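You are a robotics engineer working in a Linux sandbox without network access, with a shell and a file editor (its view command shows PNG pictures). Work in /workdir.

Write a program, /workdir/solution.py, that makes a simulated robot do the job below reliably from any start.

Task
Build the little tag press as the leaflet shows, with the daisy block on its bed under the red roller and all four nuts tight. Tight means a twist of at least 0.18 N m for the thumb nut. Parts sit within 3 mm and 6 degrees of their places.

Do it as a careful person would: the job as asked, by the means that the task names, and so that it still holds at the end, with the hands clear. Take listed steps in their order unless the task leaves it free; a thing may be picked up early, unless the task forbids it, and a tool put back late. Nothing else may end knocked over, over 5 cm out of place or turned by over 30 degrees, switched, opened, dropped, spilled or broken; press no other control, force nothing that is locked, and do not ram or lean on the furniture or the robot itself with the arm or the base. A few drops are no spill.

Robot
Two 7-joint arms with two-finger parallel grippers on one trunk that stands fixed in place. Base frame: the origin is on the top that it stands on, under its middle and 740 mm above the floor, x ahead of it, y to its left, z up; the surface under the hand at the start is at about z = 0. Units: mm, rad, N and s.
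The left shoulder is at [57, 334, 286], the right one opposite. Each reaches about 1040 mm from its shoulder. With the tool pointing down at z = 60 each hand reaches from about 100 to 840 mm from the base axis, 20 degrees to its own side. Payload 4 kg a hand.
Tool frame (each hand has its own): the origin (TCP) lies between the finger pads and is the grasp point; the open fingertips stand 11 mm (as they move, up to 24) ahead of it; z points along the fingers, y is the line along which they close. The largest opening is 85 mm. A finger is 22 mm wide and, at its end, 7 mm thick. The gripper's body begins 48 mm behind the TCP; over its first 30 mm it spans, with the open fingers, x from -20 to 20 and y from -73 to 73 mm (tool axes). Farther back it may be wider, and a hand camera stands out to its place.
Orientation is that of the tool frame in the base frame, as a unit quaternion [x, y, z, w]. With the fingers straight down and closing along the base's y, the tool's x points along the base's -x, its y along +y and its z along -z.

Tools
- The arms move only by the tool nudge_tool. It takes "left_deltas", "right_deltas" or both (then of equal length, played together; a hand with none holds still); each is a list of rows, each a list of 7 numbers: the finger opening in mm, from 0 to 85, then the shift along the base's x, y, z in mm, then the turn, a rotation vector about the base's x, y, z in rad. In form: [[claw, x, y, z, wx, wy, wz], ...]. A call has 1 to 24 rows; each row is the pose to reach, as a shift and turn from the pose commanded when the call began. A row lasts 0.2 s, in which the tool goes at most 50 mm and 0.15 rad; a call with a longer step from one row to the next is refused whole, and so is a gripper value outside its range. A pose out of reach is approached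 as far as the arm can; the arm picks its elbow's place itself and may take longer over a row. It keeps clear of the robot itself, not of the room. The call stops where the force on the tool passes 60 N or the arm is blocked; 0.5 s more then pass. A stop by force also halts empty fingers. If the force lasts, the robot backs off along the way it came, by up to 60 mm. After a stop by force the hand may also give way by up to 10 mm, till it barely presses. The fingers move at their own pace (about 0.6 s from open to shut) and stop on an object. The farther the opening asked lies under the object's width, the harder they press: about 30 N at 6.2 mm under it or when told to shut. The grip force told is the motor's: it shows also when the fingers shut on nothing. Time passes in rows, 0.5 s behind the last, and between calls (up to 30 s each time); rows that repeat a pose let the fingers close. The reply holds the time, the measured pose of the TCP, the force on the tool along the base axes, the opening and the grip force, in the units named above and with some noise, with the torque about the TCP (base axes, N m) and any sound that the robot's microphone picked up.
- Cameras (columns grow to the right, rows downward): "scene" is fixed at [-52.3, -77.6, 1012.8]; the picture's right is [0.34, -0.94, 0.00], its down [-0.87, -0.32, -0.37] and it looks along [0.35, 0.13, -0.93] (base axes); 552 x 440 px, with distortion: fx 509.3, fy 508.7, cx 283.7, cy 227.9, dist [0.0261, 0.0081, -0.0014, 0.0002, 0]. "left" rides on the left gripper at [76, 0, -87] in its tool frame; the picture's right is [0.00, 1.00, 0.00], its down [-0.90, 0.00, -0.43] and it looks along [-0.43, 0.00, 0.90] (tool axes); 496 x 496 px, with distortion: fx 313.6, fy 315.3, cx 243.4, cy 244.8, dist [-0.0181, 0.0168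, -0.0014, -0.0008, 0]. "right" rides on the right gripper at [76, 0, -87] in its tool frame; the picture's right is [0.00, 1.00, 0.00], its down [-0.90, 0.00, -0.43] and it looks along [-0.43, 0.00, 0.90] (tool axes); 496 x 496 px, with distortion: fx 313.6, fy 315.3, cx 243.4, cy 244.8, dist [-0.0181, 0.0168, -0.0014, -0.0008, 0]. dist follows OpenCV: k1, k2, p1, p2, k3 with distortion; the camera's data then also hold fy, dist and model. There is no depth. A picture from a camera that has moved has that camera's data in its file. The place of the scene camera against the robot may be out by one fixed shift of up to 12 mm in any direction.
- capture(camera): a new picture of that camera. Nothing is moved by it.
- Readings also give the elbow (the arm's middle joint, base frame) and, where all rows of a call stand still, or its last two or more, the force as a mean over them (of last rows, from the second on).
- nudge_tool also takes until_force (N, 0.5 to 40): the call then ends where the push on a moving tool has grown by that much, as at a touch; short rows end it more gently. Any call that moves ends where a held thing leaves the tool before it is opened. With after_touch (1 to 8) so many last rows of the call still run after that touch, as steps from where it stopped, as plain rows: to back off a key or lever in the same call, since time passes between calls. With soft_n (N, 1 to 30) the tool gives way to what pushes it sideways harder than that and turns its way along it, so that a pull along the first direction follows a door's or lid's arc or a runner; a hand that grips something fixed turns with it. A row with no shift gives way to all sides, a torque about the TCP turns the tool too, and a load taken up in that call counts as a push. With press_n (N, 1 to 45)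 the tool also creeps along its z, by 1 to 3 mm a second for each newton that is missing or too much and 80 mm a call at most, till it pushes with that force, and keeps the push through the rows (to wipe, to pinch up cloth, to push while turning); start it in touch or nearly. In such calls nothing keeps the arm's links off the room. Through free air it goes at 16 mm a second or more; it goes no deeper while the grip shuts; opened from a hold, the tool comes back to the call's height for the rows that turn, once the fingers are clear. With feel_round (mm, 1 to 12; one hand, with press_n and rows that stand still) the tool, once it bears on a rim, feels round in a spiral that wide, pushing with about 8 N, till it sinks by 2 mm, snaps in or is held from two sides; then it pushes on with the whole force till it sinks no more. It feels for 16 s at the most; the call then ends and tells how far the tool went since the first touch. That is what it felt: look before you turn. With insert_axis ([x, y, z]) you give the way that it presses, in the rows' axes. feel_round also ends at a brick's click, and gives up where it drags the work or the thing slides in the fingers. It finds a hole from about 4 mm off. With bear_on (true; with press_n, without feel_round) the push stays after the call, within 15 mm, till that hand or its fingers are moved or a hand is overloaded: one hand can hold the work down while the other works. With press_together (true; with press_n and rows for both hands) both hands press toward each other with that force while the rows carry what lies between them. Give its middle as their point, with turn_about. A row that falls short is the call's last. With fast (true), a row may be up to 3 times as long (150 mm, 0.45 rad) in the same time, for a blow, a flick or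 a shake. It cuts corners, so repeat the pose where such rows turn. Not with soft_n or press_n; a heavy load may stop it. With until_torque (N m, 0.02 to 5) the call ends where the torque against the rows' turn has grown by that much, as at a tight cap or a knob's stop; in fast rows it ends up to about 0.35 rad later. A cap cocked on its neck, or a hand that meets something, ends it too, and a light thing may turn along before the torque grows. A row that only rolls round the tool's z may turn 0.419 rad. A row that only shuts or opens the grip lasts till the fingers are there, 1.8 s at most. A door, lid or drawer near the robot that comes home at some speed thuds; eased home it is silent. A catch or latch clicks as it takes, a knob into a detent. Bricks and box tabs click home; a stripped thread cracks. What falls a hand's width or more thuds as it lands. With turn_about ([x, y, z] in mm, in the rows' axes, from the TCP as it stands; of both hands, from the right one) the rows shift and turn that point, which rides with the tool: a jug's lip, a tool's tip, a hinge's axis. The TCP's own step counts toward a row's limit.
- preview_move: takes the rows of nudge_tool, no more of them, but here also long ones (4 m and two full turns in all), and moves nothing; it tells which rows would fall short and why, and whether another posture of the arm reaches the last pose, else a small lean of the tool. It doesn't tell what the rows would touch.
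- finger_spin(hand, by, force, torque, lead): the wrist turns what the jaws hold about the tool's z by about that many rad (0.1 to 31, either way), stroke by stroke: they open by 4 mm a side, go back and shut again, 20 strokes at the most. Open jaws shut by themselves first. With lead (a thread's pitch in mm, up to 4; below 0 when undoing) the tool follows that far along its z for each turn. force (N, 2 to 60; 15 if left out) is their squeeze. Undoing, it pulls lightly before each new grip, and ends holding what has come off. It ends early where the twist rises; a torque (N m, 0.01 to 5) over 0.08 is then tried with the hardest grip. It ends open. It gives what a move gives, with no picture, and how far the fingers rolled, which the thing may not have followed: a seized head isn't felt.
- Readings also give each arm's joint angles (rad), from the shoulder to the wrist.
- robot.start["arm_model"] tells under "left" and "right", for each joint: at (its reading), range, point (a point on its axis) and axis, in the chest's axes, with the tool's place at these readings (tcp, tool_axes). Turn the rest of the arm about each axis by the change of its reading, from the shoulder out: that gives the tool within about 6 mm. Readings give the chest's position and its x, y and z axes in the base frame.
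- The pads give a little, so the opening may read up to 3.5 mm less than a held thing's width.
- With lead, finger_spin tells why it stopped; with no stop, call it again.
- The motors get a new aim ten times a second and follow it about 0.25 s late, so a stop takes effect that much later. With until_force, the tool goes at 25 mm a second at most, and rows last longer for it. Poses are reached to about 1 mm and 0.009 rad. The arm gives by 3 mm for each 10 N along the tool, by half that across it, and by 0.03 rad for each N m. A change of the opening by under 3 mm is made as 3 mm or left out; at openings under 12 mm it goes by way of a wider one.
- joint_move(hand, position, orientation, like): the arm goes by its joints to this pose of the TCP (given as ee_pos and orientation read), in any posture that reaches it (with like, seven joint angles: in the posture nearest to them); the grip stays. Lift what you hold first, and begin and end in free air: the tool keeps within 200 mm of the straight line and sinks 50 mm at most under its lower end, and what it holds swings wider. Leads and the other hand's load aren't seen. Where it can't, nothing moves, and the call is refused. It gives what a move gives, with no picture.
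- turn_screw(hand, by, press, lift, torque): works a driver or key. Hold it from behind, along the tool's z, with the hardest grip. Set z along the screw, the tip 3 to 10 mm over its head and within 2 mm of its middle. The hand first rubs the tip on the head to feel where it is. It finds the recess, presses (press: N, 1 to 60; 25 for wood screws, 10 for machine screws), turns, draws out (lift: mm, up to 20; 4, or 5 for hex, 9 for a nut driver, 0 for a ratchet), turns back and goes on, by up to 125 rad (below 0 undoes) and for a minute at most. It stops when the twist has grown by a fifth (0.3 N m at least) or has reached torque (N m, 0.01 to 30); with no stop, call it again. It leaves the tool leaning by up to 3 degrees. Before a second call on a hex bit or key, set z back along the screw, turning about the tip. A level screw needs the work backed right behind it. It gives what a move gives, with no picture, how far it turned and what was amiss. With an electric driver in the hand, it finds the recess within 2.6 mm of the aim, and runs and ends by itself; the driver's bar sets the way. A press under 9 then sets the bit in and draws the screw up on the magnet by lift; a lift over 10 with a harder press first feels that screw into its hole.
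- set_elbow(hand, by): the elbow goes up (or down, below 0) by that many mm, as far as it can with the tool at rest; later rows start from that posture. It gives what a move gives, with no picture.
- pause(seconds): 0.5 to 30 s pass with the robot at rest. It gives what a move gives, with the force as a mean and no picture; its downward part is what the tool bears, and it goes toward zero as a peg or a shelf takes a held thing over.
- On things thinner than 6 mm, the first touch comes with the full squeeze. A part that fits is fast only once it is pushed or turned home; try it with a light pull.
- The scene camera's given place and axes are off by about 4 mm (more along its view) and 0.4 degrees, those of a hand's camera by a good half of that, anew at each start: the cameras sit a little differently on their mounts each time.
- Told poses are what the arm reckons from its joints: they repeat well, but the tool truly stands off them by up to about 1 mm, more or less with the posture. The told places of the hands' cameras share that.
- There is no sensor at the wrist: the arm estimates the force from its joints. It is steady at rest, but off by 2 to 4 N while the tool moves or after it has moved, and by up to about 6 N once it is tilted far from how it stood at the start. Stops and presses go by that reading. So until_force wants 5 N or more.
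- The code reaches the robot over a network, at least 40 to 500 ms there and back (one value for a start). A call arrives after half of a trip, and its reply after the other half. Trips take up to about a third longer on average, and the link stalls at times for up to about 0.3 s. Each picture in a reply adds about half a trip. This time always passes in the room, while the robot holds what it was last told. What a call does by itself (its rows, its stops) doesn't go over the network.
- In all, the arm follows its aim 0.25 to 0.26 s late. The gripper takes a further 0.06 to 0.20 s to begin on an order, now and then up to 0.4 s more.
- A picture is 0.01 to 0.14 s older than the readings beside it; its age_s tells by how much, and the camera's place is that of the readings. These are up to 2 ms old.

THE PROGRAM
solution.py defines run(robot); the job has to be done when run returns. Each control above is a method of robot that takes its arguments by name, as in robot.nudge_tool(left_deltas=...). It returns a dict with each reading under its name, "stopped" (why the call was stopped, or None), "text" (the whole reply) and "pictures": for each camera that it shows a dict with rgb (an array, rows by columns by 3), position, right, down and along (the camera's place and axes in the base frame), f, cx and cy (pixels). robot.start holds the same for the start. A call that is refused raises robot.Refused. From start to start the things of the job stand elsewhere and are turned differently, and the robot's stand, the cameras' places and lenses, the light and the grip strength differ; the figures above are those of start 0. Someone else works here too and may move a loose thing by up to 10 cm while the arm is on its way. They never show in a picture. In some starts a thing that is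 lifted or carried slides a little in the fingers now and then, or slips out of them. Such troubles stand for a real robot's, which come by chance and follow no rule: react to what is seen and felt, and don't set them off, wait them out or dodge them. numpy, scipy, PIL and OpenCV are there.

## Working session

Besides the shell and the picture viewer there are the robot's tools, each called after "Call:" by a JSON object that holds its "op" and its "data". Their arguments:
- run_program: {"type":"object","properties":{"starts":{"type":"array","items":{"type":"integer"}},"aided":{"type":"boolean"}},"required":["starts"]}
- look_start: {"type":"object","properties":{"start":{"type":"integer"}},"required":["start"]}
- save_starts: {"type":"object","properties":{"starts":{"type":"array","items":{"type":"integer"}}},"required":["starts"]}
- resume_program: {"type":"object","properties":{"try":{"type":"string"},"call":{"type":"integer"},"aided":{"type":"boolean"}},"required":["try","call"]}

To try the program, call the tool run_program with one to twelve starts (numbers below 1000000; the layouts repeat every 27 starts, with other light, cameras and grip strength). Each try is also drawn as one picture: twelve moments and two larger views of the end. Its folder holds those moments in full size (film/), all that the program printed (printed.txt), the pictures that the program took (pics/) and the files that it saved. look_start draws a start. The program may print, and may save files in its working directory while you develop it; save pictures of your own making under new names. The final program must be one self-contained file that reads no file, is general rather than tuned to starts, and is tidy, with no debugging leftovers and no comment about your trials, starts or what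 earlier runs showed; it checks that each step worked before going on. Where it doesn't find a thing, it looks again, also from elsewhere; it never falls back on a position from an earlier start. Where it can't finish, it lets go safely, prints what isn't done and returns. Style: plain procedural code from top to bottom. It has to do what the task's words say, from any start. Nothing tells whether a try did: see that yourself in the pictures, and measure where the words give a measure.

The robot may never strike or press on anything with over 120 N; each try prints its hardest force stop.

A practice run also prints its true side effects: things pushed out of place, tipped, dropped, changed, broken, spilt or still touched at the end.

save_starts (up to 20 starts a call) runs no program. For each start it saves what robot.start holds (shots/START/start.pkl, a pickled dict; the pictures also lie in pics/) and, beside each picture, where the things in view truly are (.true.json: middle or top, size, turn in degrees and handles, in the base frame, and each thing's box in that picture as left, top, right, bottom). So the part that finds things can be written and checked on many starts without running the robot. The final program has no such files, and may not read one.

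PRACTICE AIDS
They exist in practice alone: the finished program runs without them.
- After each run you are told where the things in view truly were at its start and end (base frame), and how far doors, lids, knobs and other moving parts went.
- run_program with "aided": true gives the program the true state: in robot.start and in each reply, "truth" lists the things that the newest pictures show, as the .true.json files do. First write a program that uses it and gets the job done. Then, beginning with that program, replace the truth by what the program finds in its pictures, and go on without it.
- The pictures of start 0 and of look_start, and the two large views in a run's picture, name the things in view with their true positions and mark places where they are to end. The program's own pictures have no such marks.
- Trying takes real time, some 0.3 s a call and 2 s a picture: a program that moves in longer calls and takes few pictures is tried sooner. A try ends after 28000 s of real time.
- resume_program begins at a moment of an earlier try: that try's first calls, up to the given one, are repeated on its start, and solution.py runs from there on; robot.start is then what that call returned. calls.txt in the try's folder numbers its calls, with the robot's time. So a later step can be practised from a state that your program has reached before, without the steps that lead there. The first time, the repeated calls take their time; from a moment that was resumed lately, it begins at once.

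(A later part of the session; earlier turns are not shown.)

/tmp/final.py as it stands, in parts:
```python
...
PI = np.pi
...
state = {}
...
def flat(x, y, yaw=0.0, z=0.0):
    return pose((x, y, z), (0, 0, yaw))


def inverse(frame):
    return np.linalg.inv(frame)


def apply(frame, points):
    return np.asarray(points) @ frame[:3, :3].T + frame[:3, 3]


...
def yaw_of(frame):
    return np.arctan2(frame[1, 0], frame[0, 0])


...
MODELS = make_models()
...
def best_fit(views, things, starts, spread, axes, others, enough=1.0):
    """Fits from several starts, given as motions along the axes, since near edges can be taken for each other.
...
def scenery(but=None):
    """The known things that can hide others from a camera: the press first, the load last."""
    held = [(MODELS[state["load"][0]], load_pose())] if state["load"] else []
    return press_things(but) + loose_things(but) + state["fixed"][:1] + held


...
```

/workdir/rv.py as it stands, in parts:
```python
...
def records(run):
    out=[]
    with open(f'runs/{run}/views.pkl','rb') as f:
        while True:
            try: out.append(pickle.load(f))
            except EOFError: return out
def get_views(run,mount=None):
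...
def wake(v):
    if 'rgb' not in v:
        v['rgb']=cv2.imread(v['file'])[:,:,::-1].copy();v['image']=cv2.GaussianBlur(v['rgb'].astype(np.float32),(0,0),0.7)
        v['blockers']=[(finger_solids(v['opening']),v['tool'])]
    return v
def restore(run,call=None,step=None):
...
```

```bash
cd /workdir && cat rv.py && cat src/z_dev.py && python lg.py 032_start182 230 290 | cut -c1-170
```

```text
"""review a run offline"""
import pickle,sys,glob,json,numpy as np,cv2
exec(''.join(open(f).read() for f in sorted(glob.glob('src/[a-y]_*.py'))))
np.set_printoptions(suppress=True,linewidth=200)
def note(*a): print(*[np.round(x,2) if isinstance(x,(float,np.floating,np.ndarray)) else x for x in a])
def vec(m): return np.r_[m[:3,3],np.degrees(Rotation.from_matrix(m[:3,:3]).as_rotvec())]
def keep(*a): pass
def records(run):
    out=[]
    with open(f'runs/{run}/views.pkl','rb') as f:
        while True:
            try: out.append(pickle.load(f))
            except EOFError: return out
def get_views(run,mount=None):
    V={}
    for r in records(run):
        if r['tag']=='view': V[r['call']]=r['view']
    mounts={v['hand']:inverse(v['tool'])@v['camera'] for v in V.values()}
    files=sorted((f for f in glob.glob(f'runs/{run}/pics/*.png') if not f.split('/')[-1].startswith('000_')),key=lambda f:int(f.split('/')[-1].split('_')[0]))
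    files=[f for f in files if 'scene' not in f][-len(V):]
    for (c,v),file in zip(V.items(),files):
        if np.allclose(inverse(v['tool'])@v['camera'],MOUNT): v['camera']=v['tool']@mounts[v['hand']]
        v['file']=file;v['call']=c
    return V
def wake(v):
    if 'rgb' not in v:
        v['rgb']=cv2.imread(v['file'])[:,:,::-1].copy();v['image']=cv2.GaussianBlur(v['rgb'].astype(np.float32),(0,0),0.7)
        v['blockers']=[(finger_solids(v['opening']),v['tool'])]
    return v
def restore(run,call=None,step=None):
    import zlib
    fs=sorted(glob.glob(f'runs/{run}/state*.bin'),key=lambda f:int(f.split('_')[-1][:-4]))
    f=[f for f in fs if (int(f.split('_')[-1][:-4])<=call if step is None else f'state{step}_' in f)][-1]
    s,_,_=pickle.loads(zlib.decompress(open(f,'rb').read()))
    s['fixed']=[(MODELS[k],f) for k,f in s['fixed']];s['bare']=np.float32(s['bare']);state.update(s);state['reply']={}
    if call:
        R=[r for r in records(run) if r['tag']!='view' and r['call']<=call]
        if R: state.update(press=R[-1]['press'],parts=R[-1]['parts'],load=R[-1]['load'])
def fake_pose(h,tool,opening=85):
    j,e,r=postures(h,tool)
    state['reply'].update({h+'_ee_pos':tool[:3,3].tolist(),h+'_orientation':Rotation.from_matrix(tool[:3,:3]).as_quat().tolist(),h+'_elbow':e[0],h+'_joint angles':j[0],h+'_opening':opening})
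def overlay(v,things,centre=None,half=248,size=496,gamma=0.8,label=''):
    wake(v);th=[(MODELS[k] if isinstance(k,str) else k,p) for k,p in things]
    u=np.array([248,248.]) if centre is None else project(v,np.array(centre,float))
    s=size/(2*half);M=np.array([[s,0,size/2-s*u[0]],[0,s,size/2-s*u[1]]])
    im=cv2.warpAffine(v['rgb'][:,:,::-1],M,(size,size),flags=cv2.INTER_CUBIC)
    im=(255*(im/255.)**gamma).astype(np.uint8)
    for i,(sh,p) in enumerate(th):
        e=visible_edges(v,sh,p,th[:i]+th[i+1:])
        if not len(e): continue
        px=project(v,edge_points(e,p,v['camera'][:3,3])[0])@M[:,:2].T+M[:,2]
        for q in px: cv2.circle(im,(int(q[0]*8),int(q[1]*8)),7,[(0,255,0),(255,255,0),(0,255,255)][i%3],-1,cv2.LINE_AA,3)
    cv2.putText(im,label or str(v.get('call')),(4,16),0,0.55,(0,0,255),2)
    return im
def sheet(ims,n,name='/tmp/s.png'):
    while len(ims)%n: ims=ims+[ims[0]*0]
    cv2.imwrite(name,np.vstack([np.hstack(ims[i:i+n]) for i in range(0,len(ims),n)]))
if __name__=='__main__':
    run=sys.argv[1];V=get_views(run);R=records(run);ims=[]
    for c in sys.argv[2:]:
        z=c.endswith('z');c=int(c.rstrip('z'));th=[t for r in R if r['tag']!='view' and r['call']==c for t in r['things']]
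        cen=apply(th[0][1],MODELS[th[0][0]]['middle']) if z else None
        ims.append(overlay(V[c],th,cen,110 if z else 248))
    sheet(ims,min(3,len(ims)))


import pickle, time, traceback, base64, zlib
LOG = open('log.txt', 'w')
DEV = {'calls': 0, 'truth': [], 'views': open('views.pkl', 'wb'), 'n': 0}
KIND = {'tag press base': 'base', 'side frame': 'frame', 'bearing block': 'bearing', 'pressure block': 'pressure', 'bridge bar': 'bar', 'steel roller': 'steel', 'rubber roller': 'rubber', 'press bed': 'bed', 'daisy relief block': 'daisy', 'thumb nut': 'nut'}
np.set_printoptions(suppress=True, linewidth=200)
def note(*a): print(f"{DEV['calls']:4d} {state['reply']['t']:6.0f}", *[np.round(x, 2) if isinstance(x, (float, np.floating, np.ndarray)) else x for x in a], file=LOG, flush=True)
def vec(m): return np.r_[m[:3, 3], np.degrees(Rotation.from_matrix(m[:3, :3]).as_rotvec())]
def extras(r): return {k: (v[:75] if isinstance(v, str) and k == 'stopped' else v) for k, v in r.items() if not k.startswith(('left_', 'right_', 'chest', 'truth', 'text', 'pictures')) and k != 't' and 'allow a turn' not in k}
def keep(tag, view, things):
    pickle.dump(dict(tag=tag, call=view.get('call'), things=things, press=state.get('press'), load=state['load'], parts=[dict(p) for p in state['parts']]), DEV['views']); DEV['views'].flush()
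_command, _look, _run = command, look, run
def command(name, **a):
    DEV['calls'] += 1
    try: r = _command(name, **a)
    except state['robot'].Refused as e: note('REFUSED', name, str(e)[:200]); raise
    except Slipped: note('   heard', state['reply'].get('heard')); raise
    if 'truth' in r and name == 'capture':
        for t in r['truth']:
            k = KIND.get(t['name'], t['name'])
            key = (k, tuple(t['centre']), t.get('yaw'))
            held = state['load'] and state['load'][0] == k and np.linalg.norm(np.subtract(t['centre'], load_pose()[:3, 3])) < 90
            if not held and not any(o[0] == k and np.abs(np.subtract(o[1], key[1])).max() < 1.5 for o in DEV['truth']):
                DEV['truth'].append(key); note('   TRUTH', *key, t.get('size'))
    if r.get('heard'): note('   SOUND', r['heard'])
    return r
def look(hand):
    v = _look(hand); v['call'] = DEV['calls']
    pickle.dump(dict(tag='view', call=v['call'], view={k: x for k, x in v.items() if k not in ('image', 'rgb', 'blockers')}), DEV['views']); DEV['views'].flush()
    return v
def pack():
    s = {k: v for k, v in state.items() if k not in ('robot', 'reply', 'fixed', 'start', 'bare', 'fence', 'inland')}
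    s['start'] = {k: state['start'][k] for k in ('arm_model', 'chest position')}
    s['fixed'] = [([k for k in MODELS if MODELS[k] is m][0], f) for m, f in state['fixed']]
    s['bare'] = np.uint8(np.minimum(state['bare'], 250)); s['fence'] = np.int16(state['fence']); s['inland'] = np.uint8(np.minimum(state['inland'], 250))
    return zlib.compress(pickle.dumps((s, DEV['calls'], DEV['n'])))
def resumed():
    if not RESUME: return False
    s, DEV['calls'], DEV['skip'] = pickle.loads(zlib.decompress(base64.b64decode(RESUME)))
    s['fixed'] = [(MODELS[k], f) for k, f in s['fixed']]; s['bare'] = np.float32(s['bare']); s['inland'] = np.float32(s['inland'])
    state.update(s); command('pause', seconds=0.5)
    return True
def checkpoint(kind, seat):
    DEV['n'] += 1
    if DEV['n'] < DEV.get('skip', 0) or DEV['n'] > LAST: return True
    note('######## step', DEV['n'], kind, 'cpu', round(time.process_time()))
    open(f"state{DEV['n']}_{DEV['calls']}.bin", 'wb').write(pack())
    return False
def nut_yaw(hand):
    if 'truth' in state['start'] or 'truth' in state['robot'].start:
        r = command('capture', camera=hand); here = tool_pose(hand)[:2, 3]
        note('   nut yaw', [t['yaw'] for t in r['truth'] if t['name'] == 'thumb nut' and np.linalg.norm(np.subtract(t['centre'][:2], here)) < 10])
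def test_drop(plan, seat):
    """practice only: lets the load fall near the press"""
    if not DROP or plan['relay'] is not None or DEV.get('dropped') == DEV['n']: return
    rng = DEV.setdefault('rng', np.random.default_rng(int(abs(state['robot'].start['right_ee_pos'][0] * 1000 + state['robot'].start['left_ee_pos'][1] * 10))))
    DEV['dropped'] = DEV['n']
    if rng.random() > DROP: return
    hand, kind = plan['hand'], plan['part']['kind']
    seat = seat_choices(hand, kind, seat, state['load'][1])[0][1]
    way = find_way(hand, tool_pose(hand), raised(tool_for(state['press'] @ seat), OVER_STUDS - seat[2, 3]), round(reading(hand, 'opening')), state['load'])
    if not way: return
    near = [k for k, t in enumerate(way) if np.all(np.abs(apply(inverse(state['press']), (t @ state['load'][1])[:3, 3])[:2]) < (135, 105))]
    early = rng.random() < 0.6
    k = rng.integers(max(1, near[0])) if early else rng.choice(near); move(hand, way[1:k + 1] or way[:1])
    if early:
        tilted = tool_pose(hand) @ pose((0, 0, -12), np.r_[rng.uniform(-0.4, 0.4, 2), 0])
        if postures(hand, tilted)[2][0] > 0.1 and clearance(hand, tilted, postures(hand, tilted)[1][0], 85, obstacles(hand, known_things()), state['load']) > 12: move(hand, [tilted])
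    note('TEST DROP', vec(inverse(state['press']) @ load_pose()))
    load, state['load'] = state['load'], None
    set_claw(hand, open_width(plan['width'])); state['load'] = load
    raise Slipped
def run(robot):
    try: _run(robot)
    except Exception: note(traceback.format_exc()); print(traceback.format_exc()[-400:])
    note('end')

def test_bed():
    if not DROP: return
    bed = next(part for part in state["parts"] if part["kind"] == "bed")
    centre_bed(); x = np.random.default_rng(DEV['calls']).choice([-4, -2.5, 2.5, 4]); note('TEST BED', x)
    draw_bed(bed, flat(x, 0, 0, 52))
231  press [-0.04 -0.09 -0.07 0 0 0.08] 0.8
231  in seat bearing [-0.31 -0.17 -0.3 -0.22 0.22 -0.36] 0.87
231  way up bearing -2 -10 
231  ######## step 8 rubber cpu 42
231  way left 4 205.1
233  press [0.3 -0.23 -0.2 -0 0 -0.09] 0.77
233  bed [-0.56 0.37 51.9 -0.01 0.07 -0.58] 0.85
233 454 == plan rubber left 15.7 [307 382.3 21.7 0 -0 163.4] [0 0 12.8 180 0 0] False
233  way left 18 184
237  confirm rubber [1.4 1.6 -0.01 0 -0 0.08] 0.69 0.76
238  at grip [-0.54 0.49 0.03 -0.18 -0.44 -0.38] [1 1 -0.5]
239  gripped 31.3 39.2
240  gauge rubber [-1.5 0.04 0.01 -0 0.13 -0.28] [0.02 -0.04 0.88 0.01 1.4 0.03] 0.78
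242  load rubber [-0 -0.03 0 0.01 0.02 0.04] 0.82 [0.28 0.02 -0.61 -0.01 0.63 -0.02] 0.54 
242  way left 21 184
247  load rubber [-0.01 0.02 0.01 -0.01 -0.04 0.02] 0.82 [0 -0 0.04 0 -0 -0.01] 0.78 
247  press [-0.04 0.6 -0.11 -0 -0 0.06] 0.78
249  load rubber [-0.01 -0.02 0.01 0 -0.05 0.04] 0.85 [0.03 0.01 0.02 -0 0.03 -0.01] 0.7 
249  press [0.18 -0.12 -0.2 -0 -0 -0.03] 0.73
249  hover [0.06 -0.21 42.5 -0.03 0.6 0.13]
251  load rubber [0.03 0.03 0.01 -0.01 0.02 0.01] 0.74 [0.17 0.07 1.9 -0 -2.8 0.31] 0.57 
251  press [-0.14 -0.04 -0.2 -0 -0 0.01] 0.74
251  hover [0.09 0.48 36 -0.05 -0.23 0.11]
255  move ends the force on the tool changed by
255  down [0.46 -0.22 0.64 0.05 -0.1 0.11] [-0.1 0.2 -2.3]
260  press [0.32 0 -0.17 0 -0 -0.01] 0.63
260  in seat rubber [1.1 -0.29 -0.02 -0 -1.3 0.1] 0.72
260  ######## step 9 pressure cpu 47
260 497 == plan pressure left 0.35 [213.7 -40.1 -0 0 -0 16.2] [0 0 34 180 0 0] False
260  way left 10 204.4
262  confirm pressure [-0.18 0.74 -0 0 -0 -0.04] 0.97 0.8
262  way up pressure -9 -17 
263  at grip [-0.29 0.36 0.75 0 0 -0.25] [-0.2 0.3 0.9]
264  gripped 22.1 40.2
265  gauge pressure [0.49 -0.04 0.01 -0.01 0.01 -0.25] [-1.1 0.06 2 0.01 0 0.07] 0.8
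267  load pressure [-0.03 -0 0 -0.01 0 0.06] 0.84 [-0.14 -0.02 0.43 -0.01 -0.51 -0.02] 0.93 
267  way left 12 206
270  load pressure [-0.05 0.02 -0 0 -0.02 -0.02] 0.63 [-0.78 0.17 2.4 -0.14 -2.2 0.54] 0.75 SLID
270  press [-0.04 -0.01 -0.1 0 0 0.12] 0.73
272  load pressure [0.07 -0.32 -0 0.15 -0 -0.83] 0.69 [1.3 0.05 -1.4 -0.05 -0.59 0.17] 0.74 
272  press [-0.2 0.15 -0.12 0 -0 -0.04] 0.72
272  hover [0.06 0.13 35.1 0.08 -0.04 1.4]
274  load pressure [0.15 0.03 -0 -0.12 0.04 0.03] 0.8 [1.1 0.06 -1.9 0.04 0.22 0.14] 0.79 
274  press [-0.01 0.19 -0.13 -0 0 0.03] 0.75
274  hover [-0.25 -0.1 28.6 -0.1 -0.01 -0.26]
277  down [-0.82 -0.18 3.1 -0.22 0.22 0.06] [-0.5 -3.7 1.5]
282  press [0.38 -0.12 -0.12 0 0 0.02] 0.69
282  in seat pressure [-0.19 0.1 -0.31 -0.1 0.03 0.63] 0.69
282  way up pressure -9 -17 
282  ######## step 10 pressure cpu 49
282 528 == plan pressure left 37.5 [102.6 -80.9 0 0 -0 19.2] [0 -6.2 26.9 -116.4 116.4 20.5] [370 240 0 0 0 60]
282  way left 17 206.5
286  confirm pressure [0.98 2.3 -0 0 -0 0.94] 0.95 0.79
286  way up pressure -29 -37 
287  at grip [-0.12 0.57 -0.61 -0.28 -0.12 0.16] [1.2 -0.8 0.7]
288  gripped 30 39.2
289  gauge pressure [0.25 -0.13 0.01 0.01 0.02 0.02] [-1.1 -0.01 1.4 -0.05 -0.1 0.08] 0.88
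```

```bash
cd /workdir && cat src/a_head.py src/b_shapes.py
```

```text
"""Builds the tag press step by step, as its leaflet shows.

Every part is a small solid model. The hand cameras find the parts by colour and then measure them by
fitting the models' edges to the picture: on the table, in the fingers and on the press.
Poses are 4 x 4 matrices in the base frame, in mm and rad.
"""
import contextlib
import functools
import heapq
import itertools

import cv2
import numpy as np
from scipy.ndimage import gaussian_filter, map_coordinates, maximum_filter
from scipy.sparse import csr_matrix
from scipy.sparse.csgraph import dijkstra
from scipy.spatial import cKDTree
from scipy.spatial.transform import Rotation

PI = np.pi
BOTH = (-1, 1)
HANDS = ("left", "right")
UP = np.array([0.0, 0.0, 1.0])

state = {}


class Unfinished(Exception):
    """The job can't go on."""


class Slipped(Exception):
    """The fingers have lost their load."""


# ---------------------------------------------------------------- poses

def pose(shift=(0, 0, 0), turn=(0, 0, 0)):
    result = np.eye(4)
    result[:3, :3] = cv2.Rodrigues(np.array(turn, float))[0]
    result[:3, 3] = shift
    return result


def flat(x, y, yaw=0.0, z=0.0):
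    return pose((x, y, z), (0, 0, yaw))


def inverse(frame):
    return np.linalg.inv(frame)


def apply(frame, points):
    return np.asarray(points) @ frame[:3, :3].T + frame[:3, 3]


def raised(frame, height):
    return pose((0, 0, height)) @ frame


def yaw_of(frame):
    return np.arctan2(frame[1, 0], frame[0, 0])


def turn_between(start, end):
    return Rotation.from_matrix(end[:3, :3] @ start[:3, :3].T).as_rotvec()


def distance(one, other):
    return np.linalg.norm(one[:3, 3] - other[:3, 3])


def unit(vectors):
    return vectors / (np.linalg.norm(vectors, axis=-1, keepdims=True) + 1e-12)


def wrap(angle):
    return (angle + PI) % (2 * PI) - PI


def pointing_down(x, y, z, yaw):
    """A tool pose with the fingers straight down; the camera looks toward the direction yaw."""
    return flat(x, y, yaw, z) @ pose(turn=(0, PI, 0))


# ---------------------------------------------------------------- solid models
# A piece is (convex solids, edge samples). A solid is (planes, corners). An edge sample is a row of: point,
# tangent, the normals of the two faces that meet there, and a radius if it stands for the outline of a rod.

def lifted(points, axis, height):
    return np.insert(np.atleast_2d(points).astype(float), axis, height, axis=1)


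def edge(start, end, normal, other_normal, gap, radius=0.0):
    start, end = np.ravel(start), np.ravel(end)
    count = max(1, round(np.linalg.norm(end - start) / gap))
    rest = [*unit(end - start), *normal, *other_normal, radius]
    return [[*(start + (k + 0.5) / count * (end - start)), *rest] for k in range(count)]


def prism(corners, axis, span, gap=2.0):
    corners = np.array(corners, float)
    sides = unit(np.roll(corners, -1, 0) - corners)[:, ::-1] * (1, -1)
    sides *= np.sign(((corners - corners.mean(0)) * sides).sum(1))[:, None]
    normals, cap = lifted(sides, axis, 0), np.eye(3)[axis]
    low, high = lifted(corners, axis, min(span)), lifted(corners, axis, max(span))
    planes = np.vstack([np.c_[normals, (sides * corners).sum(1)], [*cap, max(span)], [*-cap, -min(span)]])
    samples = []
    for k in range(len(corners)):
        samples += edge(high[k - 1], high[k], normals[k - 1], cap, gap)
        samples += edge(low[k - 1], low[k], normals[k - 1], -cap, gap)
        samples += edge(low[k], high[k], normals[k], normals[k - 1], gap)
    return [(planes, np.vstack([low, high]))], samples


def box(xs, ys, zs, gap=2.0):
    return prism([(xs[0], ys[0]), (xs[1], ys[0]), (xs[1], ys[1]), (xs[0], ys[1])], 2, zs, gap)


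def circle(count):
    angles = np.arange(count) * 2 * PI / count
    return np.c_[np.cos(angles), np.sin(angles)]


def ring(middle, radius, axis, height, facing=1, rim=False):
    """A circle on a face: the mouth of a hole, or the rim of a rod."""
    spokes = circle(max(12, round(3.5 * radius)))
    cap = np.eye(3)[axis] * facing
    rows = zip(lifted(middle + radius * spokes, axis, height), lifted(spokes[:, ::-1] * (-1, 1), axis, 0),
               lifted(spokes, axis, 0))
    return [], [[*point, *tangent, *(spoke if rim else cap), *cap, 0] for point, tangent, spoke in rows]


def rod(middle, radius, axis, span, gap=2.0, rims=True):
    solids, _ = prism(middle + radius * circle(12), axis, span, 1e3)
    low, high = sorted(span)
    samples = []
    for side, height in zip(BOTH, (low, high)):
        samples += edge(lifted(middle, axis, low), lifted(middle, axis, high), [0] * 3, [0] * 3, gap, side * radius)
        samples += ring(middle, radius, axis, height, side, True)[1] if rims else []
    return solids, samples


def surface(solids, gap):
    """Points spread over the faces of these solids."""
    points = []
    for _, corners in solids:
        low, high = np.split(corners, 2)
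        outline = np.vstack([np.linspace(start, end, int(np.linalg.norm(end - start) / gap) + 1, endpoint=False)
                             for start, end in zip(low, np.roll(low, -1, 0))])
        centre, rise = low.mean(0), high[0] - low[0]
        points += [outline + part * rise for part in np.linspace(0, 1, int(np.linalg.norm(rise) / gap) + 2)]
        for part in np.arange(1, 0, -gap / np.linalg.norm(outline - centre, axis=1).max())[1:]:
            points += [centre + part * (outline - centre), centre + part * (outline - centre) + rise]
    points = np.vstack(points)
    return points[np.unique(np.round(points / (0.7 * gap)), axis=0, return_index=True)[1]]


def model(pieces, gap=6.0):
    """Joins pieces, leaving out the edges that lie inside or flush with another piece."""
    solids = [solid for piece in pieces for solid in piece[0]]
    edges = np.array([row for piece in pieces for row in piece[1]])
    points, first, second = edges[:, :3], edges[:, 6:9], edges[:, 9:12]
    cosine = (first * second).sum(1, keepdims=True)
    covered = np.zeros(len(edges), bool)
    for one, other in ((first, second), (second, first)):
        probes = points + 0.1 * one - 0.1 * (other - cosine * one)
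        for planes, _ in solids:
            covered |= np.all(probes @ planes[:, :3].T < planes[:, 3] - 1e-6, axis=1) & (edges[:, 12] == 0)
    corners = np.vstack([corners for _, corners in solids])
    middle = (corners.min(0) + corners.max(0)) / 2
    return {"solids": solids, "edges": edges[~covered], "corners": corners, "middle": middle,
            "half": corners.max(0) - middle, "radius": np.linalg.norm(corners - middle, axis=1).max(),
            "cloud": surface(solids, gap)}


def guide_block(height, web, inner_face):
    """A block whose flanges slide over a side frame; web is what the axle's notch leaves between its cheeks."""
    pieces = [box((-5.5, 5.5), (-11, 11), web)]
    for a in BOTH:
        pieces.append(prism(np.multiply([*inner_face, (10.5, height), (10.5, 0)], (a, 1)), 1, (-11, 11)))
        pieces += [box((a * 10.5, a * 15), (b * 8.7, b * 11), (0, height)) for b in BOTH]
    return model(pieces)


def make_models():
    """Each part has its origin under its middle as it stands upright; the rollers' origin is on their axis."""
    base = [box((-99.7, 99.7), (-69.7, 69.7), (0, 16), 4)]
    frame = [box((-5.6, 5.6), (-8, 8), (0, 15))]
    bar = [box((-37, 37), (-8, 8), (0, 10))]
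    bed = [box((-80, 80), (-28, 28), (0, 10), 3)]
    rubber = [rod((0, 0), 16, 0, (-37.5, 37.5)), rod((0, 0), 5, 0, (-64, 64), 3, False)]
    for a in BOTH:
        base.append(box((a * 56.4, a * 67.7), (-30.6, 30.6), (16, 52), 3))
        for b in BOTH:
            base += [box((a * 56.4, a * 67.7), (b * 30.6, b * 34), (16, 58), 3),
                     rod((a * STUD[0], b * STUD[1]), 2.9, 2, (16, 136.5), 3, False),
                     ring((a * STUD[0], b * STUD[1]), 2, 2, STUD_TOP)]
        frame += [prism([(a * 37, 0), (a * 37, 100), (a * 12.8, 100), (a * 11.2, 97), (a * 11.2, 0)], 1, (-8, 8)),
                  prism([(a * 11.2, 0), (a * 11.2, 30), (a * 7.8, 30), (a * 5.6, 27.8), (a * 5.6, 0)], 1, (-8, 8)),
                  box((-19.5, 19.5), (a * 8, a * 14), (0, 3.5)), ring((a * STUD[0], 0), 3.65, 2, 100)]
        bar += [ring((a * STUD[0], 0), 3.8, 2, 10), ring((a * STUD[0], 0), 3.8, 2, 0, -1)]
        bed += [box((a * 25.8, a * 28.5), (-22.4, 22.4), (10, 14)), box((-25.8, 25.8), (a * 19.9, a * 22.4), (10, 14))]
        rubber.append(rod((0, 0), 14, 0, (a * 64, a * 80)))
    petal = np.array([(4, 0), (7.4, 3.5), (11.8, 3.5), (15.4, 0), (11.8, -3.5), (7.4, -3.5)])
    petals = [prism(petal @ [[c, s], [-s, c]], 2, (15, 17.5), 4) for c, s in circle(6)]
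    return {
        "base": model(base, 9), "frame": model(frame), "bar": model(bar), "bed": model(bed), "rubber": model(rubber),
        "steel": model([rod((0, 0), 14.7, 0, (-36.5, 36.5)), rod((0, 0), 7.5, 0, (-40, 40)),
                        rod((0, 0), 4.8, 0, (-58, 58), 1.5)]),
        "daisy": model([box((-25, 25), (-19, 19), (0, 15))] + petals),
        "bearing": guide_block(50.5, (0, 44.5), [(5.5, 0), (5.5, 49.3), (6.6, 50.5)]),
        "pressure": guide_block(18.7, (4, 18.7), [(5.5, 0), (5.5, 18.7)]),
        "nut": model([rod((0, 0), 12.85, 2, (5, 15)), rod((0, 0), 8, 2, (0, 5)),
                      ring((0, 0), 3.1, 2, 15), ring((0, 0), 3.1, 2, 0, -1)]),
        "rest": model([box((-35, 35), (-60, 60), (0, 8), 4)], 9),
        "leaflet": model([prism([(0, 2), (2.5, 0), (152.5, 261), (150, 263)], 1, (-210, 210), 8)], 16),
        "easels": model([prism([(10, 0), (150, 245), (200, 0)], 1, (-210, 210), 1e3),
                         prism([(225, 0), (255, 275), (300, 275), (460, 0)], 1, (-340, 340), 1e3)], 25),
        "stand": model([rod((0, 0), 50, 2, (0, 90), 1e3), box((-110, 80), (-28, 28), (90, 115), 1e3),
                        prism([(-25, 115), (22, 115), (-160, 800), (-207, 800)], 1, (-22, 22), 1e3),
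                        *(rod((60, a * 330), 49, 2, (0, 335), 1e3) for a in BOTH)], 16),
    }


STUD = (27.0, 50.0)
STUD_TOP = 138.0
MODELS = make_models()
```

```bash
cd /workdir && cat src/c_camera.py && sed -n 1,140p src/g_grips.py
```

```text
# ---------------------------------------------------------------- cameras and edge fitting

MOUNT = np.array([[0, -0.90264, -0.43040, 75.8], [1, 0, 0, 0], [0, -0.43040, 0.90264, -86.3], [0, 0, 0, 1]])
PAD_EDGES = [((11, 49.5, -23), (11, 49.5, 3), 12), ((11, 44.4, -23), (11, 44.4, 3), 12),
             ((9.5, 45, 10.6), (9.5, 48, 10.6), 8), ((11, 45, -25.7), (11, 48.3, -25.7), 6),
             ((-4, 42.5, 11.05), (4, 42.5, 11.05), 10), ((-10.25, 42.5, -10), (-10.25, 42.5, 2), 10)]


def fingertip(opening):
    """How far the fingertips stand ahead of the TCP."""
    return np.interp(opening, (0, 16, 30, 45, 56, 66, 74, 85), (24, 23.8, 23, 21.3, 19.3, 17, 14.7, 11))


def finger_solids(opening):
    """The fingers as they hide things from their hand's camera, in the tool frame."""
    inner, tip = opening / 2, fingertip(opening)
    pieces = [box((-22, 22), (-40, 40), (-70, -46), 1e3)]
    for a in BOTH:
        pieces += [box((-12, 12), (a * (inner - 0.4), a * (inner + 9)), (tip - 39, tip + 0.8), 1e3),
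                   box((-9, 9), (a * (inner + 7), a * (inner + 16)), (tip - 39, tip - 4), 1e3),
                   box((-20, 20), (a * (inner * 0.6), a * 75), (-70, tip - 41), 1e3)]
    return {"solids": [piece[0][0] for piece in pieces]}


def make_view(picture, camera):
    return {"rgb": picture["rgb"], "camera": camera, "focal": np.array([picture["f"], picture["fy"]]),
            "centre": np.array([picture["cx"], picture["cy"]]), "dist": np.array(picture["dist"], float),
            "image": cv2.GaussianBlur(picture["rgb"].astype(np.float32), (0, 0), 0.7), "blockers": []}


def hand_view(picture, position, opening, mount):
    tool = np.eye(4)
    axes = np.column_stack([picture["right"], picture["down"], picture["along"]]) @ MOUNT[:3, :3].T
    tool[:3, :3], tool[:3, 3] = Rotation.from_matrix(axes).as_matrix(), position
    view = make_view(picture, tool @ mount)
    view.update(tool=tool, opening=opening, blockers=[(finger_solids(opening), tool)])
    return view


def project(view, points):
    local = (np.asarray(points) - view["camera"][:3, 3]) @ view["camera"][:3, :3]
    depth = np.maximum(local[..., 2], 1.0)
    x, y = local[..., 0] / depth, local[..., 1] / depth
    k1, k2, p1, p2 = view["dist"][:4]
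    square = np.minimum(x * x + y * y, 4.0)
    gain = 1 + k1 * square + k2 * square ** 2
    bent = np.stack([x * gain + 2 * p1 * x * y + p2 * (square + 2 * x * x),
                     y * gain + 2 * p2 * x * y + p1 * (square + 2 * y * y)], -1)
    return bent * view["focal"] + view["centre"]


def on_level(view, pixels, height):
    """Where the rays through these pixels meet the level plane at that height."""
    matrix = np.array([[view["focal"][0], 0, view["centre"][0]], [0, view["focal"][1], view["centre"][1]], [0, 0, 1]])
    straight = cv2.undistortPoints(np.reshape(pixels, (-1, 1, 2)).astype(float), matrix, view["dist"])[:, 0]
    rays = np.c_[straight, np.ones(len(straight))] @ view["camera"][:3, :3].T
    eye = view["camera"][:3, 3]
    return eye + rays * ((height - eye[2]) / np.minimum(rays[:, 2:], -0.02))


def in_picture(view, pixels, border=3):
    return np.all((pixels >= border) & (pixels < np.array(view["rgb"].shape[1::-1]) - border), axis=-1)


def sample(image, pixels):
    pixels = np.asarray(pixels, np.float32)
    return cv2.remap(image, pixels[..., 0], pixels[..., 1], cv2.INTER_CUBIC, borderMode=cv2.BORDER_REPLICATE)


def hidden(points, eye, things):
    """Which points are hidden from the eye by these (model, pose) pairs."""
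    result = np.zeros(len(points), bool)
    for shape, frame in things:
        back = inverse(frame)
        local, local_eye = apply(back, points), apply(back, eye)
        for planes, _ in shape["solids"]:
            at_point = planes[:, 3:] - 0.12 - planes[:, :3] @ local.T
            at_eye = (planes[:, 3] - 0.12 - planes[:, :3] @ local_eye)[:, None]
            rate = at_point - at_eye
            along = at_point / np.where(np.abs(rate) < 1e-9, 1e-9, rate)
            result |= np.where(rate < 0, along, 0).max(0).clip(0) < np.where(rate >= 0, along, 1).min(0).clip(None, 1)
    return result


def silhouette(view, things):
    """A mask of the pixels that these (model, pose) pairs cover."""
    mask = np.zeros(view["rgb"].shape[:2], np.uint8)
    for shape, frame in things:
        for _, corners in shape["solids"]:
            corners = apply(frame, corners)
            depth = (corners - view["camera"][:3, 3]) @ view["camera"][:3, 2] - 20
            if depth.min() < 0:
                front, back = np.nonzero(np.outer(depth > 0, depth <= 0))
                part = (depth[front] / (depth[front] - depth[back]))[:, None]
                corners = np.vstack([corners[depth > 0], corners[front] + part * (corners[back] - corners[front])])
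            if len(corners):
                pixels = np.round(np.clip(project(view, corners), -9000, 9000) * 4).astype(np.int32)
                cv2.fillConvexPoly(mask, cv2.convexHull(pixels), 1, shift=2)
    return mask


def edge_points(edges, frame, eye):
    """The edge samples in the base frame, a rod's outline set to where the eye sees it."""
    points, tangents, radius = apply(frame, edges[:, :3]), edges[:, 3:6] @ frame[:3, :3].T, edges[:, 12:]
    toward = eye - points
    toward -= tangents * (toward * tangents).sum(1, keepdims=True)
    sine = radius / np.maximum(np.linalg.norm(toward, axis=1, keepdims=True), 20)
    toward = unit(toward)
    return points + radius * (np.sqrt(1 - sine ** 2) * np.cross(tangents, toward) + sine * toward), tangents


def edge_pixels(view, points, tangents):
    """Pixels, edge normals in the picture, and pixels per mm along the edge."""
    pixels = project(view, points)
    run = project(view, points + 0.1 * tangents) - pixels
    return pixels, unit(run)[:, ::-1] * (-1, 1), np.linalg.norm(run, axis=1) * 10


def visible_edges(view, shape, frame, others=()):
    edges, eye = shape["edges"], view["camera"][:3, 3]
    points, tangents = edge_points(edges, frame, eye)
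    pixels, _, stretch = edge_pixels(view, points, tangents)
    scale = view["focal"][0] / np.linalg.norm(points - eye, axis=1)
    keep = in_picture(view, pixels) & (stretch > 0.2 * scale)
    keep[keep] = ~hidden(points[keep], eye, [(shape, frame), *others, *view["blockers"]])
    return edges[keep]


def nearest_edge(view, pixels, normals, reach):
    """For each sample: how far along its normal the picture has an edge, and how strong that is."""
    steps = np.arange(-reach - 1.5, reach + 1.51, 0.5)
    line = pixels[:, None] + steps[None, :, None] * normals[:, None]
    sideways = (normals[:, ::-1] * (-1, 1))[:, None]
    profile = sum(sample(view["image"], line + k * sideways) for k in (-1, 0, 1)) / 3
    slope = np.linalg.norm(profile[:, 2:] - profile[:, :-2], axis=2)
    before, here, after, steps = slope[:, :-2], slope[:, 1:-1], slope[:, 2:], steps[2:-2]
    peaks = (here >= before) & (here > after) & (here > 2.5)
    merit = np.where(peaks, np.sqrt(here) * np.exp(-0.5 * (steps / reach) ** 2), 0)
    best = (np.arange(len(pixels)), merit.argmax(1))
    offset = steps[best[1]] + 0.25 * (before - after)[best] / np.minimum((before - 2 * here + after)[best], -1e-6)
    return np.where(peaks[best], offset, reach), np.where(peaks[best], here[best], 0)


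def crowded(pixels, normals):
    """Which samples have a second edge running so close by that the two blur into one."""
    one, other = cKDTree(pixels).query_pairs(4, output_type="ndarray").T
    apart = np.abs(((pixels[one] - pixels[other]) * normals[one]).sum(1))
    close = (np.abs((normals[one] * normals[other]).sum(1)) > 0.9) & (apart > 0.7) & (apart < 2.6)
    result = np.zeros(len(pixels), bool)
    result[one[close]] = result[other[close]] = True
    return result


def edge_errors(view, seen, things, axes, reach):
    """For the seen edge samples: how their pixels move with the axes, their offsets, weights, and which are found."""
    eye, along = view["camera"][:3, 3], view["camera"][:3, 2]
    samples = [edge_points(edges, frame, eye) for edges, (_, frame) in zip(seen, things)]
    points, tangents = (np.vstack(column) for column in zip(*samples))
    pixels, normals, _ = edge_pixels(view, points, tangents)
    offset, strength = nearest_edge(view, pixels, normals, reach)
    trust = np.minimum(strength / 15, 1) ** 2 / (1 + (offset / (0.3 * reach)) ** 2)
    if reach <= 3:
        trust[crowded(pixels, normals)] *= 0.15
    depth = ((points - eye) @ along)[:, None]
    across = normals @ view["camera"][:3, :2].T
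    slope = view["focal"][0] / depth * (across - along * ((points - eye) * across).sum(1, keepdims=True) / depth)
    rows = np.c_[slope @ axes[:3, :3], np.cross(points - axes[:3, 3], slope) @ axes[:3, :3]]
    return rows, offset, trust, (np.abs(offset) < 0.9) & (strength > 4)


def fit(views, things, spread, axes=None, others=(), reaches=(6, 4, 3, 2, 2, 1.5)):
    """Moves (model, pose) pairs as one body till their edges lie on those in the pictures.

    spread is how far they may be off along and about the axes. Returns the motion, the share of the
    visible edge samples that were found, and the number of those samples.
    """
    axes = pose(things[0][1][:3, 3]) if axes is None else axes
    change, motion, weights = np.zeros(6), np.eye(4), 1 / np.array(spread, float) ** 2
    for step, reach in enumerate(reaches):
        moved = [(shape, motion @ frame) for shape, frame in things]
        if step in (0, 3):
            seen = [[visible_edges(view, *thing, [*moved[:k], *moved[k + 1:], *others])
                     for k, thing in enumerate(moved)] for view in views]
        errors = [edge_errors(view, edges, moved, axes, reach)
                  for view, edges in zip(views, seen) if sum(map(len, edges)) >= 12]
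        if not errors:
            return motion, 0.0, 0
        rows, offset, trust, found = map(np.concatenate, zip(*errors))
        change += np.linalg.solve(rows.T @ (rows * trust[:, None]) + np.diag(weights),
                                  rows.T @ (trust * offset) - weights * change)
        motion = axes @ pose(change[:3], change[3:]) @ inverse(axes)
    return motion, float(found.mean()), len(found)


def best_fit(views, things, starts, spread, axes, others, enough=1.0):
    """Fits from several starts, given as motions along the axes, since near edges can be taken for each other.

    Returns the best share of edges found, and the motion that gives it.
    """
    fits = []
    for start in starts:
        start = axes @ start @ inverse(axes)
        motion, share, count = fit(views, [(shape, start @ frame) for shape, frame in things], spread, axes, others)
        fits.append((share * min(1, count / 25), motion @ start))
        if fits[-1][0] > enough:
            break
    return max(fits, key=lambda entry: entry[0])


def edges_explained(view, shape, frame):
    """How many small squares of the picture hold an edge that a thing at this pose accounts for."""
    points, tangents = edge_points(visible_edges(view, shape, frame), frame, view["camera"][:3, 3])
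    if len(points) < 12:
        return 0
    pixels, normals, _ = edge_pixels(view, points, tangents)
    offset, strength = nearest_edge(view, pixels, normals, 1.5)
    return len(np.unique(pixels[(np.abs(offset) < 0.9) & (strength > 4)] // 6, axis=0))


def calibrate(view):
    """The camera's true place on its hand, from where it sees the open fingers' pads, and how well they fit."""
    rows = [row for a in BOTH for start, end, count in PAD_EDGES
            for row in edge(np.multiply(start, (1, a, 1)), np.multiply(end, (1, a, 1)), UP, UP,
                            np.linalg.norm(np.subtract(end, start)) / count)]
    pads = {"solids": [], "edges": np.array(rows)}
    view = {**view, "camera": MOUNT, "blockers": []}
    points = pads["edges"][:, :3]
    _, normals, _ = edge_pixels(view, points, pads["edges"][:, 3:6])
    across = np.arange(-4.5, 4.6, 0.4)
    shifts = np.array(list(itertools.product(across, across, np.arange(-9, 9.1, 1.0)))) @ MOUNT[:3, :3].T
    pixels = project(view, points + shifts[:, None])
    contrast = np.linalg.norm(sample(view["image"], pixels + normals) - sample(view["image"], pixels - normals), axis=2)
    rough = pose(shifts[np.sqrt(contrast).mean(1).argmax()])
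    motion, share, _ = fit([view], [(pads, rough)], (5, 5, 5, 1e-4, 1e-4, 0.003), pose(), (), (2.5, 2, 2, 1.5, 1.5))
    return inverse(motion @ rough) @ MOUNT, share


# ---------------------------------------------------------------- choosing grips

X, Y = np.eye(3)[:2]

# The leaflet's steps: the kind of part and its seats in the base plate's frame.
STEPS = [
    ("frame", [flat(0, b * STUD[1], 0, 17) for b in BOTH]),
    ("steel", [flat(0, 0, PI / 2, 37)]),
    ("bed", [flat(0, 0, 0, 52)]),
    ("daisy", [flat(0, 0, 0, 62)]),
    ("bearing", [flat(0, b * STUD[1], 0, 47) for b in BOTH]),
    ("rubber", [flat(0, 0, PI / 2, 96)]),
    ("pressure", [flat(0, b * STUD[1], 0, 97.5) for b in BOTH]),
    ("bar", [flat(0, b * STUD[1], 0, 117) for b in BOTH]),
    ("nut", [flat(a * STUD[0], b * STUD[1], 0, 127) for a, b in ((1, 1), (-1, -1), (1, -1), (-1, 1))]),
]

# The height of a part's origin at which it begins to engage with the press.
ENTRY = {"frame": 138, "steel": 123, "bed": 60, "daisy": 66, "bearing": 117, "rubber": 123, "pressure": 117,
         "bar": 138, "nut": 138}

# Grips from above that leave the fingers room on the press: closing line, width, where the fingertips are,
# how far above its seat the part has to be let go, and a cost for a weak hold.
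SEAT_GRIPS = {
    "frame": [(X, 74, (0, 0, 75), 0, 0)], "steel": [(Y, 29, (0, 0, -10), 0, 0)], "rubber": [(Y, 32, (0, 0, -10), 0, 0)],
    "bed": [*((Y, 56, (a * 66, 0, 1.5), 5, 0) for a in BOTH), *((Y, 56, (a * 81, 0, 1.5), 0, 9) for a in BOTH),
            (X, 57, (0, 0, 10.7), 0, 14)],
    "daisy": [(X, 50, (0, 0, 6), 0, 0)], "bearing": [(Y, 22, (0, 0, 36), 0, 0)],
    "pressure": [(Y, 22, (0, 0, 10.5), 3.5, 0)], "bar": [(Y, 16, (0, 0, 2), 0, 0)],
    "nut": [(X, 26, (0, 0, 4), 5, 0)],
}

# Pinches that serve from any side, to fetch a part or to stand it up: closing line, width and the point held.
PINCHES = {
    "frame": [*((X, 74, (0, 0, z)) for z in (48, 62, 80)), (Y, 16, (24, 0, 85)), (Y, 16, (-24, 0, 85))],
    "steel": [(Y, 29, (0, 0, 0))], "rubber": [(Y, 32, (0, 0, 0))],
    "bed": [(Y, 56, (x, 0, 5)) for x in (0, -30, 30)], "daisy": [(X, 50, (0, 0, 8)), (Y, 38, (0, 0, 8))],
    "bearing": [(Y, 22, (0, 0, 28)), (X, 30, (0, 0, 28))], "pressure": [(Y, 22, (0, 0, 10)), (X, 30, (0, 0, 10))],
    "bar": [(X, 74, (0, 0, 5)), *((Y, 16, (x, 0, 5)) for x in (0, -18, 18))],
    "nut": [(X, 26, (0, 0, 10))],
}

# The sides on which a part can lie, besides its foot.
SIDES_DOWN = {"frame": [(0, 1, 0.06), X], "steel": [], "rubber": [], "bed": [UP, X], "daisy": [UP, X, Y],
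              "bearing": [Y, X, UP], "pressure": [Y, X, UP], "bar": [Y], "nut": [UP, Y]}

# The height of a roller's axis on the wooden rest.
ON_REST = {"steel": 21, "rubber": 21.7}

BACK_OFF = 70
RELAY_COST = 25


def resting_poses(kind):
    turns = [pose(turn=Rotation.align_vectors([-UP], [down])[0].as_rotvec()) for down in (-UP, *SIDES_DOWN[kind])]
    return [raised(turn, -apply(turn, MODELS[kind]["corners"])[:, 2].min()) for turn in turns]


def likely_poses(kind, place=None):
    """A part's resting poses on the table and on the rollers' rest; near the press also on its plate and its bed."""
    levels = [0]
    if place is not None and np.all(np.abs(apply(inverse(state["press"]), place)[:2]) < (120, 90)):
        levels += [16] + [62, 66] * any(shape is MODELS["bed"] for shape, _ in press_things())
    rests = [raised(rest, level) for level in levels for rest in resting_poses(kind)]
    return rests + [pose(ON_REST[kind] * UP)] if kind in ON_REST else rests


def brought_to_rest(kind, frame):
    """A fitted pose without the turns that a symmetric part can't show, and exactly at rest where it nearly is."""
    shape, turn = MODELS[kind], frame[:3, :3]
    if kind in ON_REST:
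        side = unit(np.cross(UP, turn[:, 0]))
        turn = np.column_stack([turn[:, 0], side, np.cross(turn[:, 0], side)])
    elif kind == "nut":
        side = unit(np.cross(UP, turn[:, 2] + 1e-6 * X))
        turn = np.column_stack([side, np.cross(turn[:, 2], side), turn[:, 2]])
    elif kind == "bar" and turn[2, 2] < 0:
        turn = turn * (1, -1, -1)
    if max(turn[2, :2], key=abs) > 0:
        turn = turn * (-1, -1, 1)
    middle = apply(frame, shape["middle"])
    frame = pose(middle, Rotation.from_matrix(turn).as_rotvec()) @ pose(-shape["middle"])
    rests = [(apply(rest, shape["middle"])[2], rest) for rest in likely_poses(kind, middle)]
    for height, rest in sorted(rests, key=lambda entry: abs(entry[0] - middle[2])):
        if turn[2] @ rest[2, :3] > np.cos(min(0.14, 3 / shape["radius"])) and -6 < middle[2] - height < 3:
            return pose((*middle[:2], height), np.cross(turn @ rest[2, :3], UP)) @ pose(-middle) @ frame
    return frame


def stands_upright(part):
    """Whether a part stands as it is to sit in the press."""
    return part["pose"][2, 2] > np.cos(0.03)


def grip_pose(closing, approach, width, tips):
    result = pose(tips - fingertip(width) * approach)
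    result[:3, :3] = np.column_stack([np.cross(closing, approach), closing, approach])
    return result


def bite(skin, grip, width):
    """How far within the pads' borders they bear on a part, given as points of its surface."""
    local = apply(inverse(grip), skin)
    inside = np.minimum(11 - np.abs(local[:, 0]), fingertip(width) - local[:, 2])
    widest = np.abs(local[:, 1]) > np.abs(local[inside > 0, 1]).max(initial=width / 2 - 0.5) - 0.3
    return inside[widest].max(initial=0) if np.abs(local[inside > 0, 1]).max(initial=0) < width / 2 + 1 else 0


def pinches(kind):
    """The pinches that hold a part well and keep the hand clear of it, as (tool pose, width, cost).

    A slanting pinch on a small part may also reach as far into its corner as both sides allow.
    """
    shape, rows = MODELS[kind], []
    angles = np.radians(np.add.outer((0, 90, 180, 270), (0, 10, 20, 35, 45, 55, 70, 80))).ravel()
    body, skin = np.pad(shape["cloud"], ((0, 0), (0, 1))), surface(shape["solids"], 1.5)
    for (closing, width, point), a, angle in itertools.product(PINCHES[kind], BOTH, angles):
        approach = apply(pose(turn=closing * angle), -UP)
        reaches = [point + depth * approach for depth in (-4, -1, 2, 5, 10)]
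        if shape["radius"] < 25 and np.abs(approach).max() < 0.9:
            corner = shape["half"] - 1.3 - 11 * np.abs(np.cross(closing, approach))
            reaches.append(shape["middle"] + np.sign(approach.round(3)) * corner)
        for tips in reaches:
            grip = grip_pose(a * closing, approach, width, tips)
            held = bite(skin, grip, width)
            if held > 2 and hand_gap(grip, body, [half[2:] for half in hand_boxes(width)]) > 4:
                shallow = 0.7 * max(0, 7 - (tips - point) @ approach) + 2 * max(0, 4.5 - held)
                rows.append((grip, width, 3 + shallow + 0.12 * np.linalg.norm(point - shape["middle"])))
    return rows


@functools.cache
def grips(kind):
    """All grips on a kind of part: tool poses in its frame, widths, costs, letting-go heights (-1: no seat grip)."""
    rows = [(grip_pose(a * closing, -UP, width, np.array(tips)), width, cost, above)
            for closing, width, tips, above, cost in SEAT_GRIPS[kind] for a in BOTH]
    rows += [(*pinch, -1) for pinch in pinches(kind)]
    turns = [flat(0, 0, k * PI / 6) for k in range(6 if kind == "nut" else 1)]
    return [np.array(column) for column in zip(*((turn @ grip, *rest) for turn in turns for grip, *rest in rows))]
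```

```bash
cd /workdir && export OMP_NUM_THREADS=1 OPENBLAS_NUM_THREADS=1 && cat > ax.py <<'E'
from rv import *
for run in sys.argv[1:]:
    V=get_views(run);R=records(run)
    restore(run,step=16)
    rub=[p for p in state['parts'] if p['kind']=='rubber'][0]
    seatcalls=[r for r in R if r['tag']=='seat']
    c0=[r['call'] for r in seatcalls if r['things'][0][0]=='rubber'][-1]
    out=[]
    for r in seatcalls:
        if r['call']<c0: continue
        v=wake(V[r['call']]);state.update(press=r['press'],parts=r['parts'],load=None)
        place=r['press']@flat(0,0,PI/2,96)
        others=[t for t in scenery() if t[0] is not MODELS['rubber']]
        sh,m=best_fit([v],[(MODELS['rubber'],place)],[flat(x,0) for x in (0,-2,2)],(2,1,0.3,1e-3,2e-3,0.01),place,others)
        off=inverse(place)@m@place
        eye=apply(inverse(place),v['camera'][:3,3])
        out.append((np.degrees(np.arctan2(eye[1],eye[0])),off[0,3],off[2,3],sh))
    print(run,' '.join(f'{a:.0f}:{x:.1f}({s:.1f})' for a,x,z,s in sorted(out)),'yaw',round(np.degrees(yaw_of(state['press']))), state['press'][:2,3].round(1))
E
python ax.py $(ls runs | grep ^032)
```

```text
032_start163 -173:1.3(0.8) -168:0.7(0.9) -167:0.8(0.8) -145:0.8(0.9) -135:0.8(0.8) -134:0.9(0.8) -124:1.1(0.7) -123:0.8(0.8) -56:1.0(0.8) -56:0.8(0.8) 0:1.2(0.9) 134:-0.3(0.8) 135:2.0(0.8) 149:0.9(0.9) 164:0.8(0.8) 168:1.0(0.8) 169:0.6(0.7) yaw 0 [504.7 305.8]
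032_start164 -123:-1.3(0.8) -60:-0.9(0.7) -44:-1.3(0.8) -42:-0.2(0.8) 6:-1.4(0.7) 6:-1.1(0.8) 31:-1.5(0.9) 39:-1.7(0.8) 40:-0.1(0.8) 41:-1.2(0.8) 57:-1.1(0.8) 71:-1.0(0.8) 80:-1.6(0.8) 105:-0.8(0.7) 106:-0.9(0.7) 118:-0.1(0.8) 179:-0.3(0.9) yaw 168 [257.5 526.7]
032_start168 -169:0.1(0.8) -130:0.2(0.8) -125:1.0(0.8) -51:0.2(0.8) -2:0.9(0.9) 16:0.1(0.8) 56:0.4(0.8) 56:0.4(0.8) 101:0.3(0.8) 103:0.5(0.8) 121:0.2(0.9) 137:0.8(0.8) 139:-0.5(0.9) 141:0.3(0.8) 150:0.5(0.9) 150:0.4(0.9) 174:0.2(0.9) yaw 156 [ 233.8 -224.3]
032_start174 -175:1.1(0.9) -174:0.9(1.0) -168:1.2(0.8) -167:1.4(0.7) -132:1.0(0.9) -130:1.2(0.9) -125:1.0(0.9) -56:1.3(0.9) 1:1.6(0.9) 10:1.2(0.9) 26:1.8(0.8) 30:1.6(0.8) 57:1.0(0.8) 126:1.2(0.8) 132:1.5(0.9) 134:1.3(0.8) 136:1.4(0.7) yaw 86 [285.  -88.2]
032_start177 -176:0.3(0.8) -137:0.3(0.9) -135:0.4(0.9) -124:0.9(0.8) -122:0.5(0.9) -95:0.7(0.8) -89:0.2(0.8) -56:0.5(0.8) -56:0.5(0.8) -24:0.6(0.8) -24:0.3(0.8) 0:1.1(0.8) 46:0.5(0.9) 47:0.4(0.8) 108:0.6(0.8) 134:0.3(0.8) 136:0.4(0.8) yaw 2 [492.4 186.4]
032_start178 -180:-1.3(0.8) -169:-0.9(0.8) -168:-0.8(0.8) -124:-0.8(0.8) -122:-0.8(0.9) -83:-0.6(0.8) -82:-0.1(0.8) -60:-0.7(0.7) -56:-0.9(0.8) -41:-1.4(0.8) 4:-0.8(0.8) 12:-0.5(0.8) 12:-0.8(0.7) 74:-1.0(0.8) 83:0.1(0.8) 168:-0.7(0.8) 168:-0.8(0.7) yaw 19 [299.5  87.3]
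032_start179 -169:-1.1(0.7) -168:-0.6(0.7) -123:-0.7(0.8) -105:0.2(0.7) -104:-0.3(0.7) -33:-1.0(0.7) 38:-0.7(0.8) 46:-1.0(0.8) 46:-0.7(0.8) 57:-0.7(0.7) 57:-0.7(0.8) 90:-1.1(0.7) 91:0.2(0.7) 124:-0.7(0.8) 168:-0.3(0.8) 168:-0.7(0.7) 179:-1.9(0.8) yaw 9 [222.4 -17.3]
032_start181 -168:-0.7(0.8) -168:-0.8(0.6) -161:-0.6(0.9) -147:-0.6(0.9) -136:-1.1(0.8) -134:-0.8(0.8) -124:-0.9(0.8) -103:-0.5(0.8) -58:-0.9(0.8) -57:-0.6(0.8) -47:-0.9(0.7) -45:-0.7(0.7) 44:-1.0(0.8) 122:-0.3(0.8) 167:-0.8(0.7) 168:-0.5(0.8) 178:-0.4(0.8) yaw 77 [341.9  89.6]
032_start182 -167:-1.9(0.9) -167:-2.0(0.8) -146:-2.4(0.8) -142:-1.9(0.9) -135:-1.9(0.8) -135:-2.0(0.8) -125:-1.5(0.8) -121:-1.9(0.9) -56:-1.8(0.8) 10:-1.3(0.8) 57:-2.1(0.9) 79:-2.1(0.9) 139:-2.2(0.9) 140:-2.1(0.8) 168:-1.8(0.8) 168:-1.8(0.8) 180:-1.8(0.9) yaw 75 [354.3  64.1]
032_start183 -163:-0.8(0.9) -162:-0.9(0.8) -47:-1.4(0.8) -47:-1.1(0.8) -21:-0.6(0.8) -21:-1.1(0.9) -5:-0.8(0.8) 35:-0.1(0.8) 36:-0.1(0.8) 57:-0.8(0.8) 57:-0.8(0.8) 123:-0.8(0.8) 126:-1.1(0.9) 135:-1.5(0.8) 168:-1.2(0.8) 168:-1.2(0.8) 179:-1.2(0.9) yaw 131 [ 262.5 -169.4]
032_start184 -168:0.0(0.8) -168:-0.1(0.7) -136:-0.3(0.8) -135:0.0(0.8) -123:-0.4(0.9) -58:-0.2(0.7) -58:0.3(0.8) -5:-0.1(0.8) 37:-0.2(0.9) 83:-0.1(0.8) 123:0.2(0.8) 134:0.0(0.8) 134:0.1(0.8) 167:0.3(0.8) 168:0.1(0.8) 169:-0.0(0.8) 179:-0.8(0.8) yaw 77 [510.  373.7]
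032_start186 -177:1.0(0.9) -174:1.2(0.9) -173:1.1(0.9) -172:1.0(0.8) -29:1.5(0.8) -29:1.3(0.9) -14:1.2(0.8) 0:0.4(0.9) 38:0.9(0.9) 57:0.9(0.8) 58:1.0(0.8) 122:0.7(0.8) 122:1.0(0.8) 138:-0.3(0.8) 138:-0.1(0.8) 157:1.0(0.8) 158:1.1(0.8) yaw 83 [ 277.7 -168.1]
```

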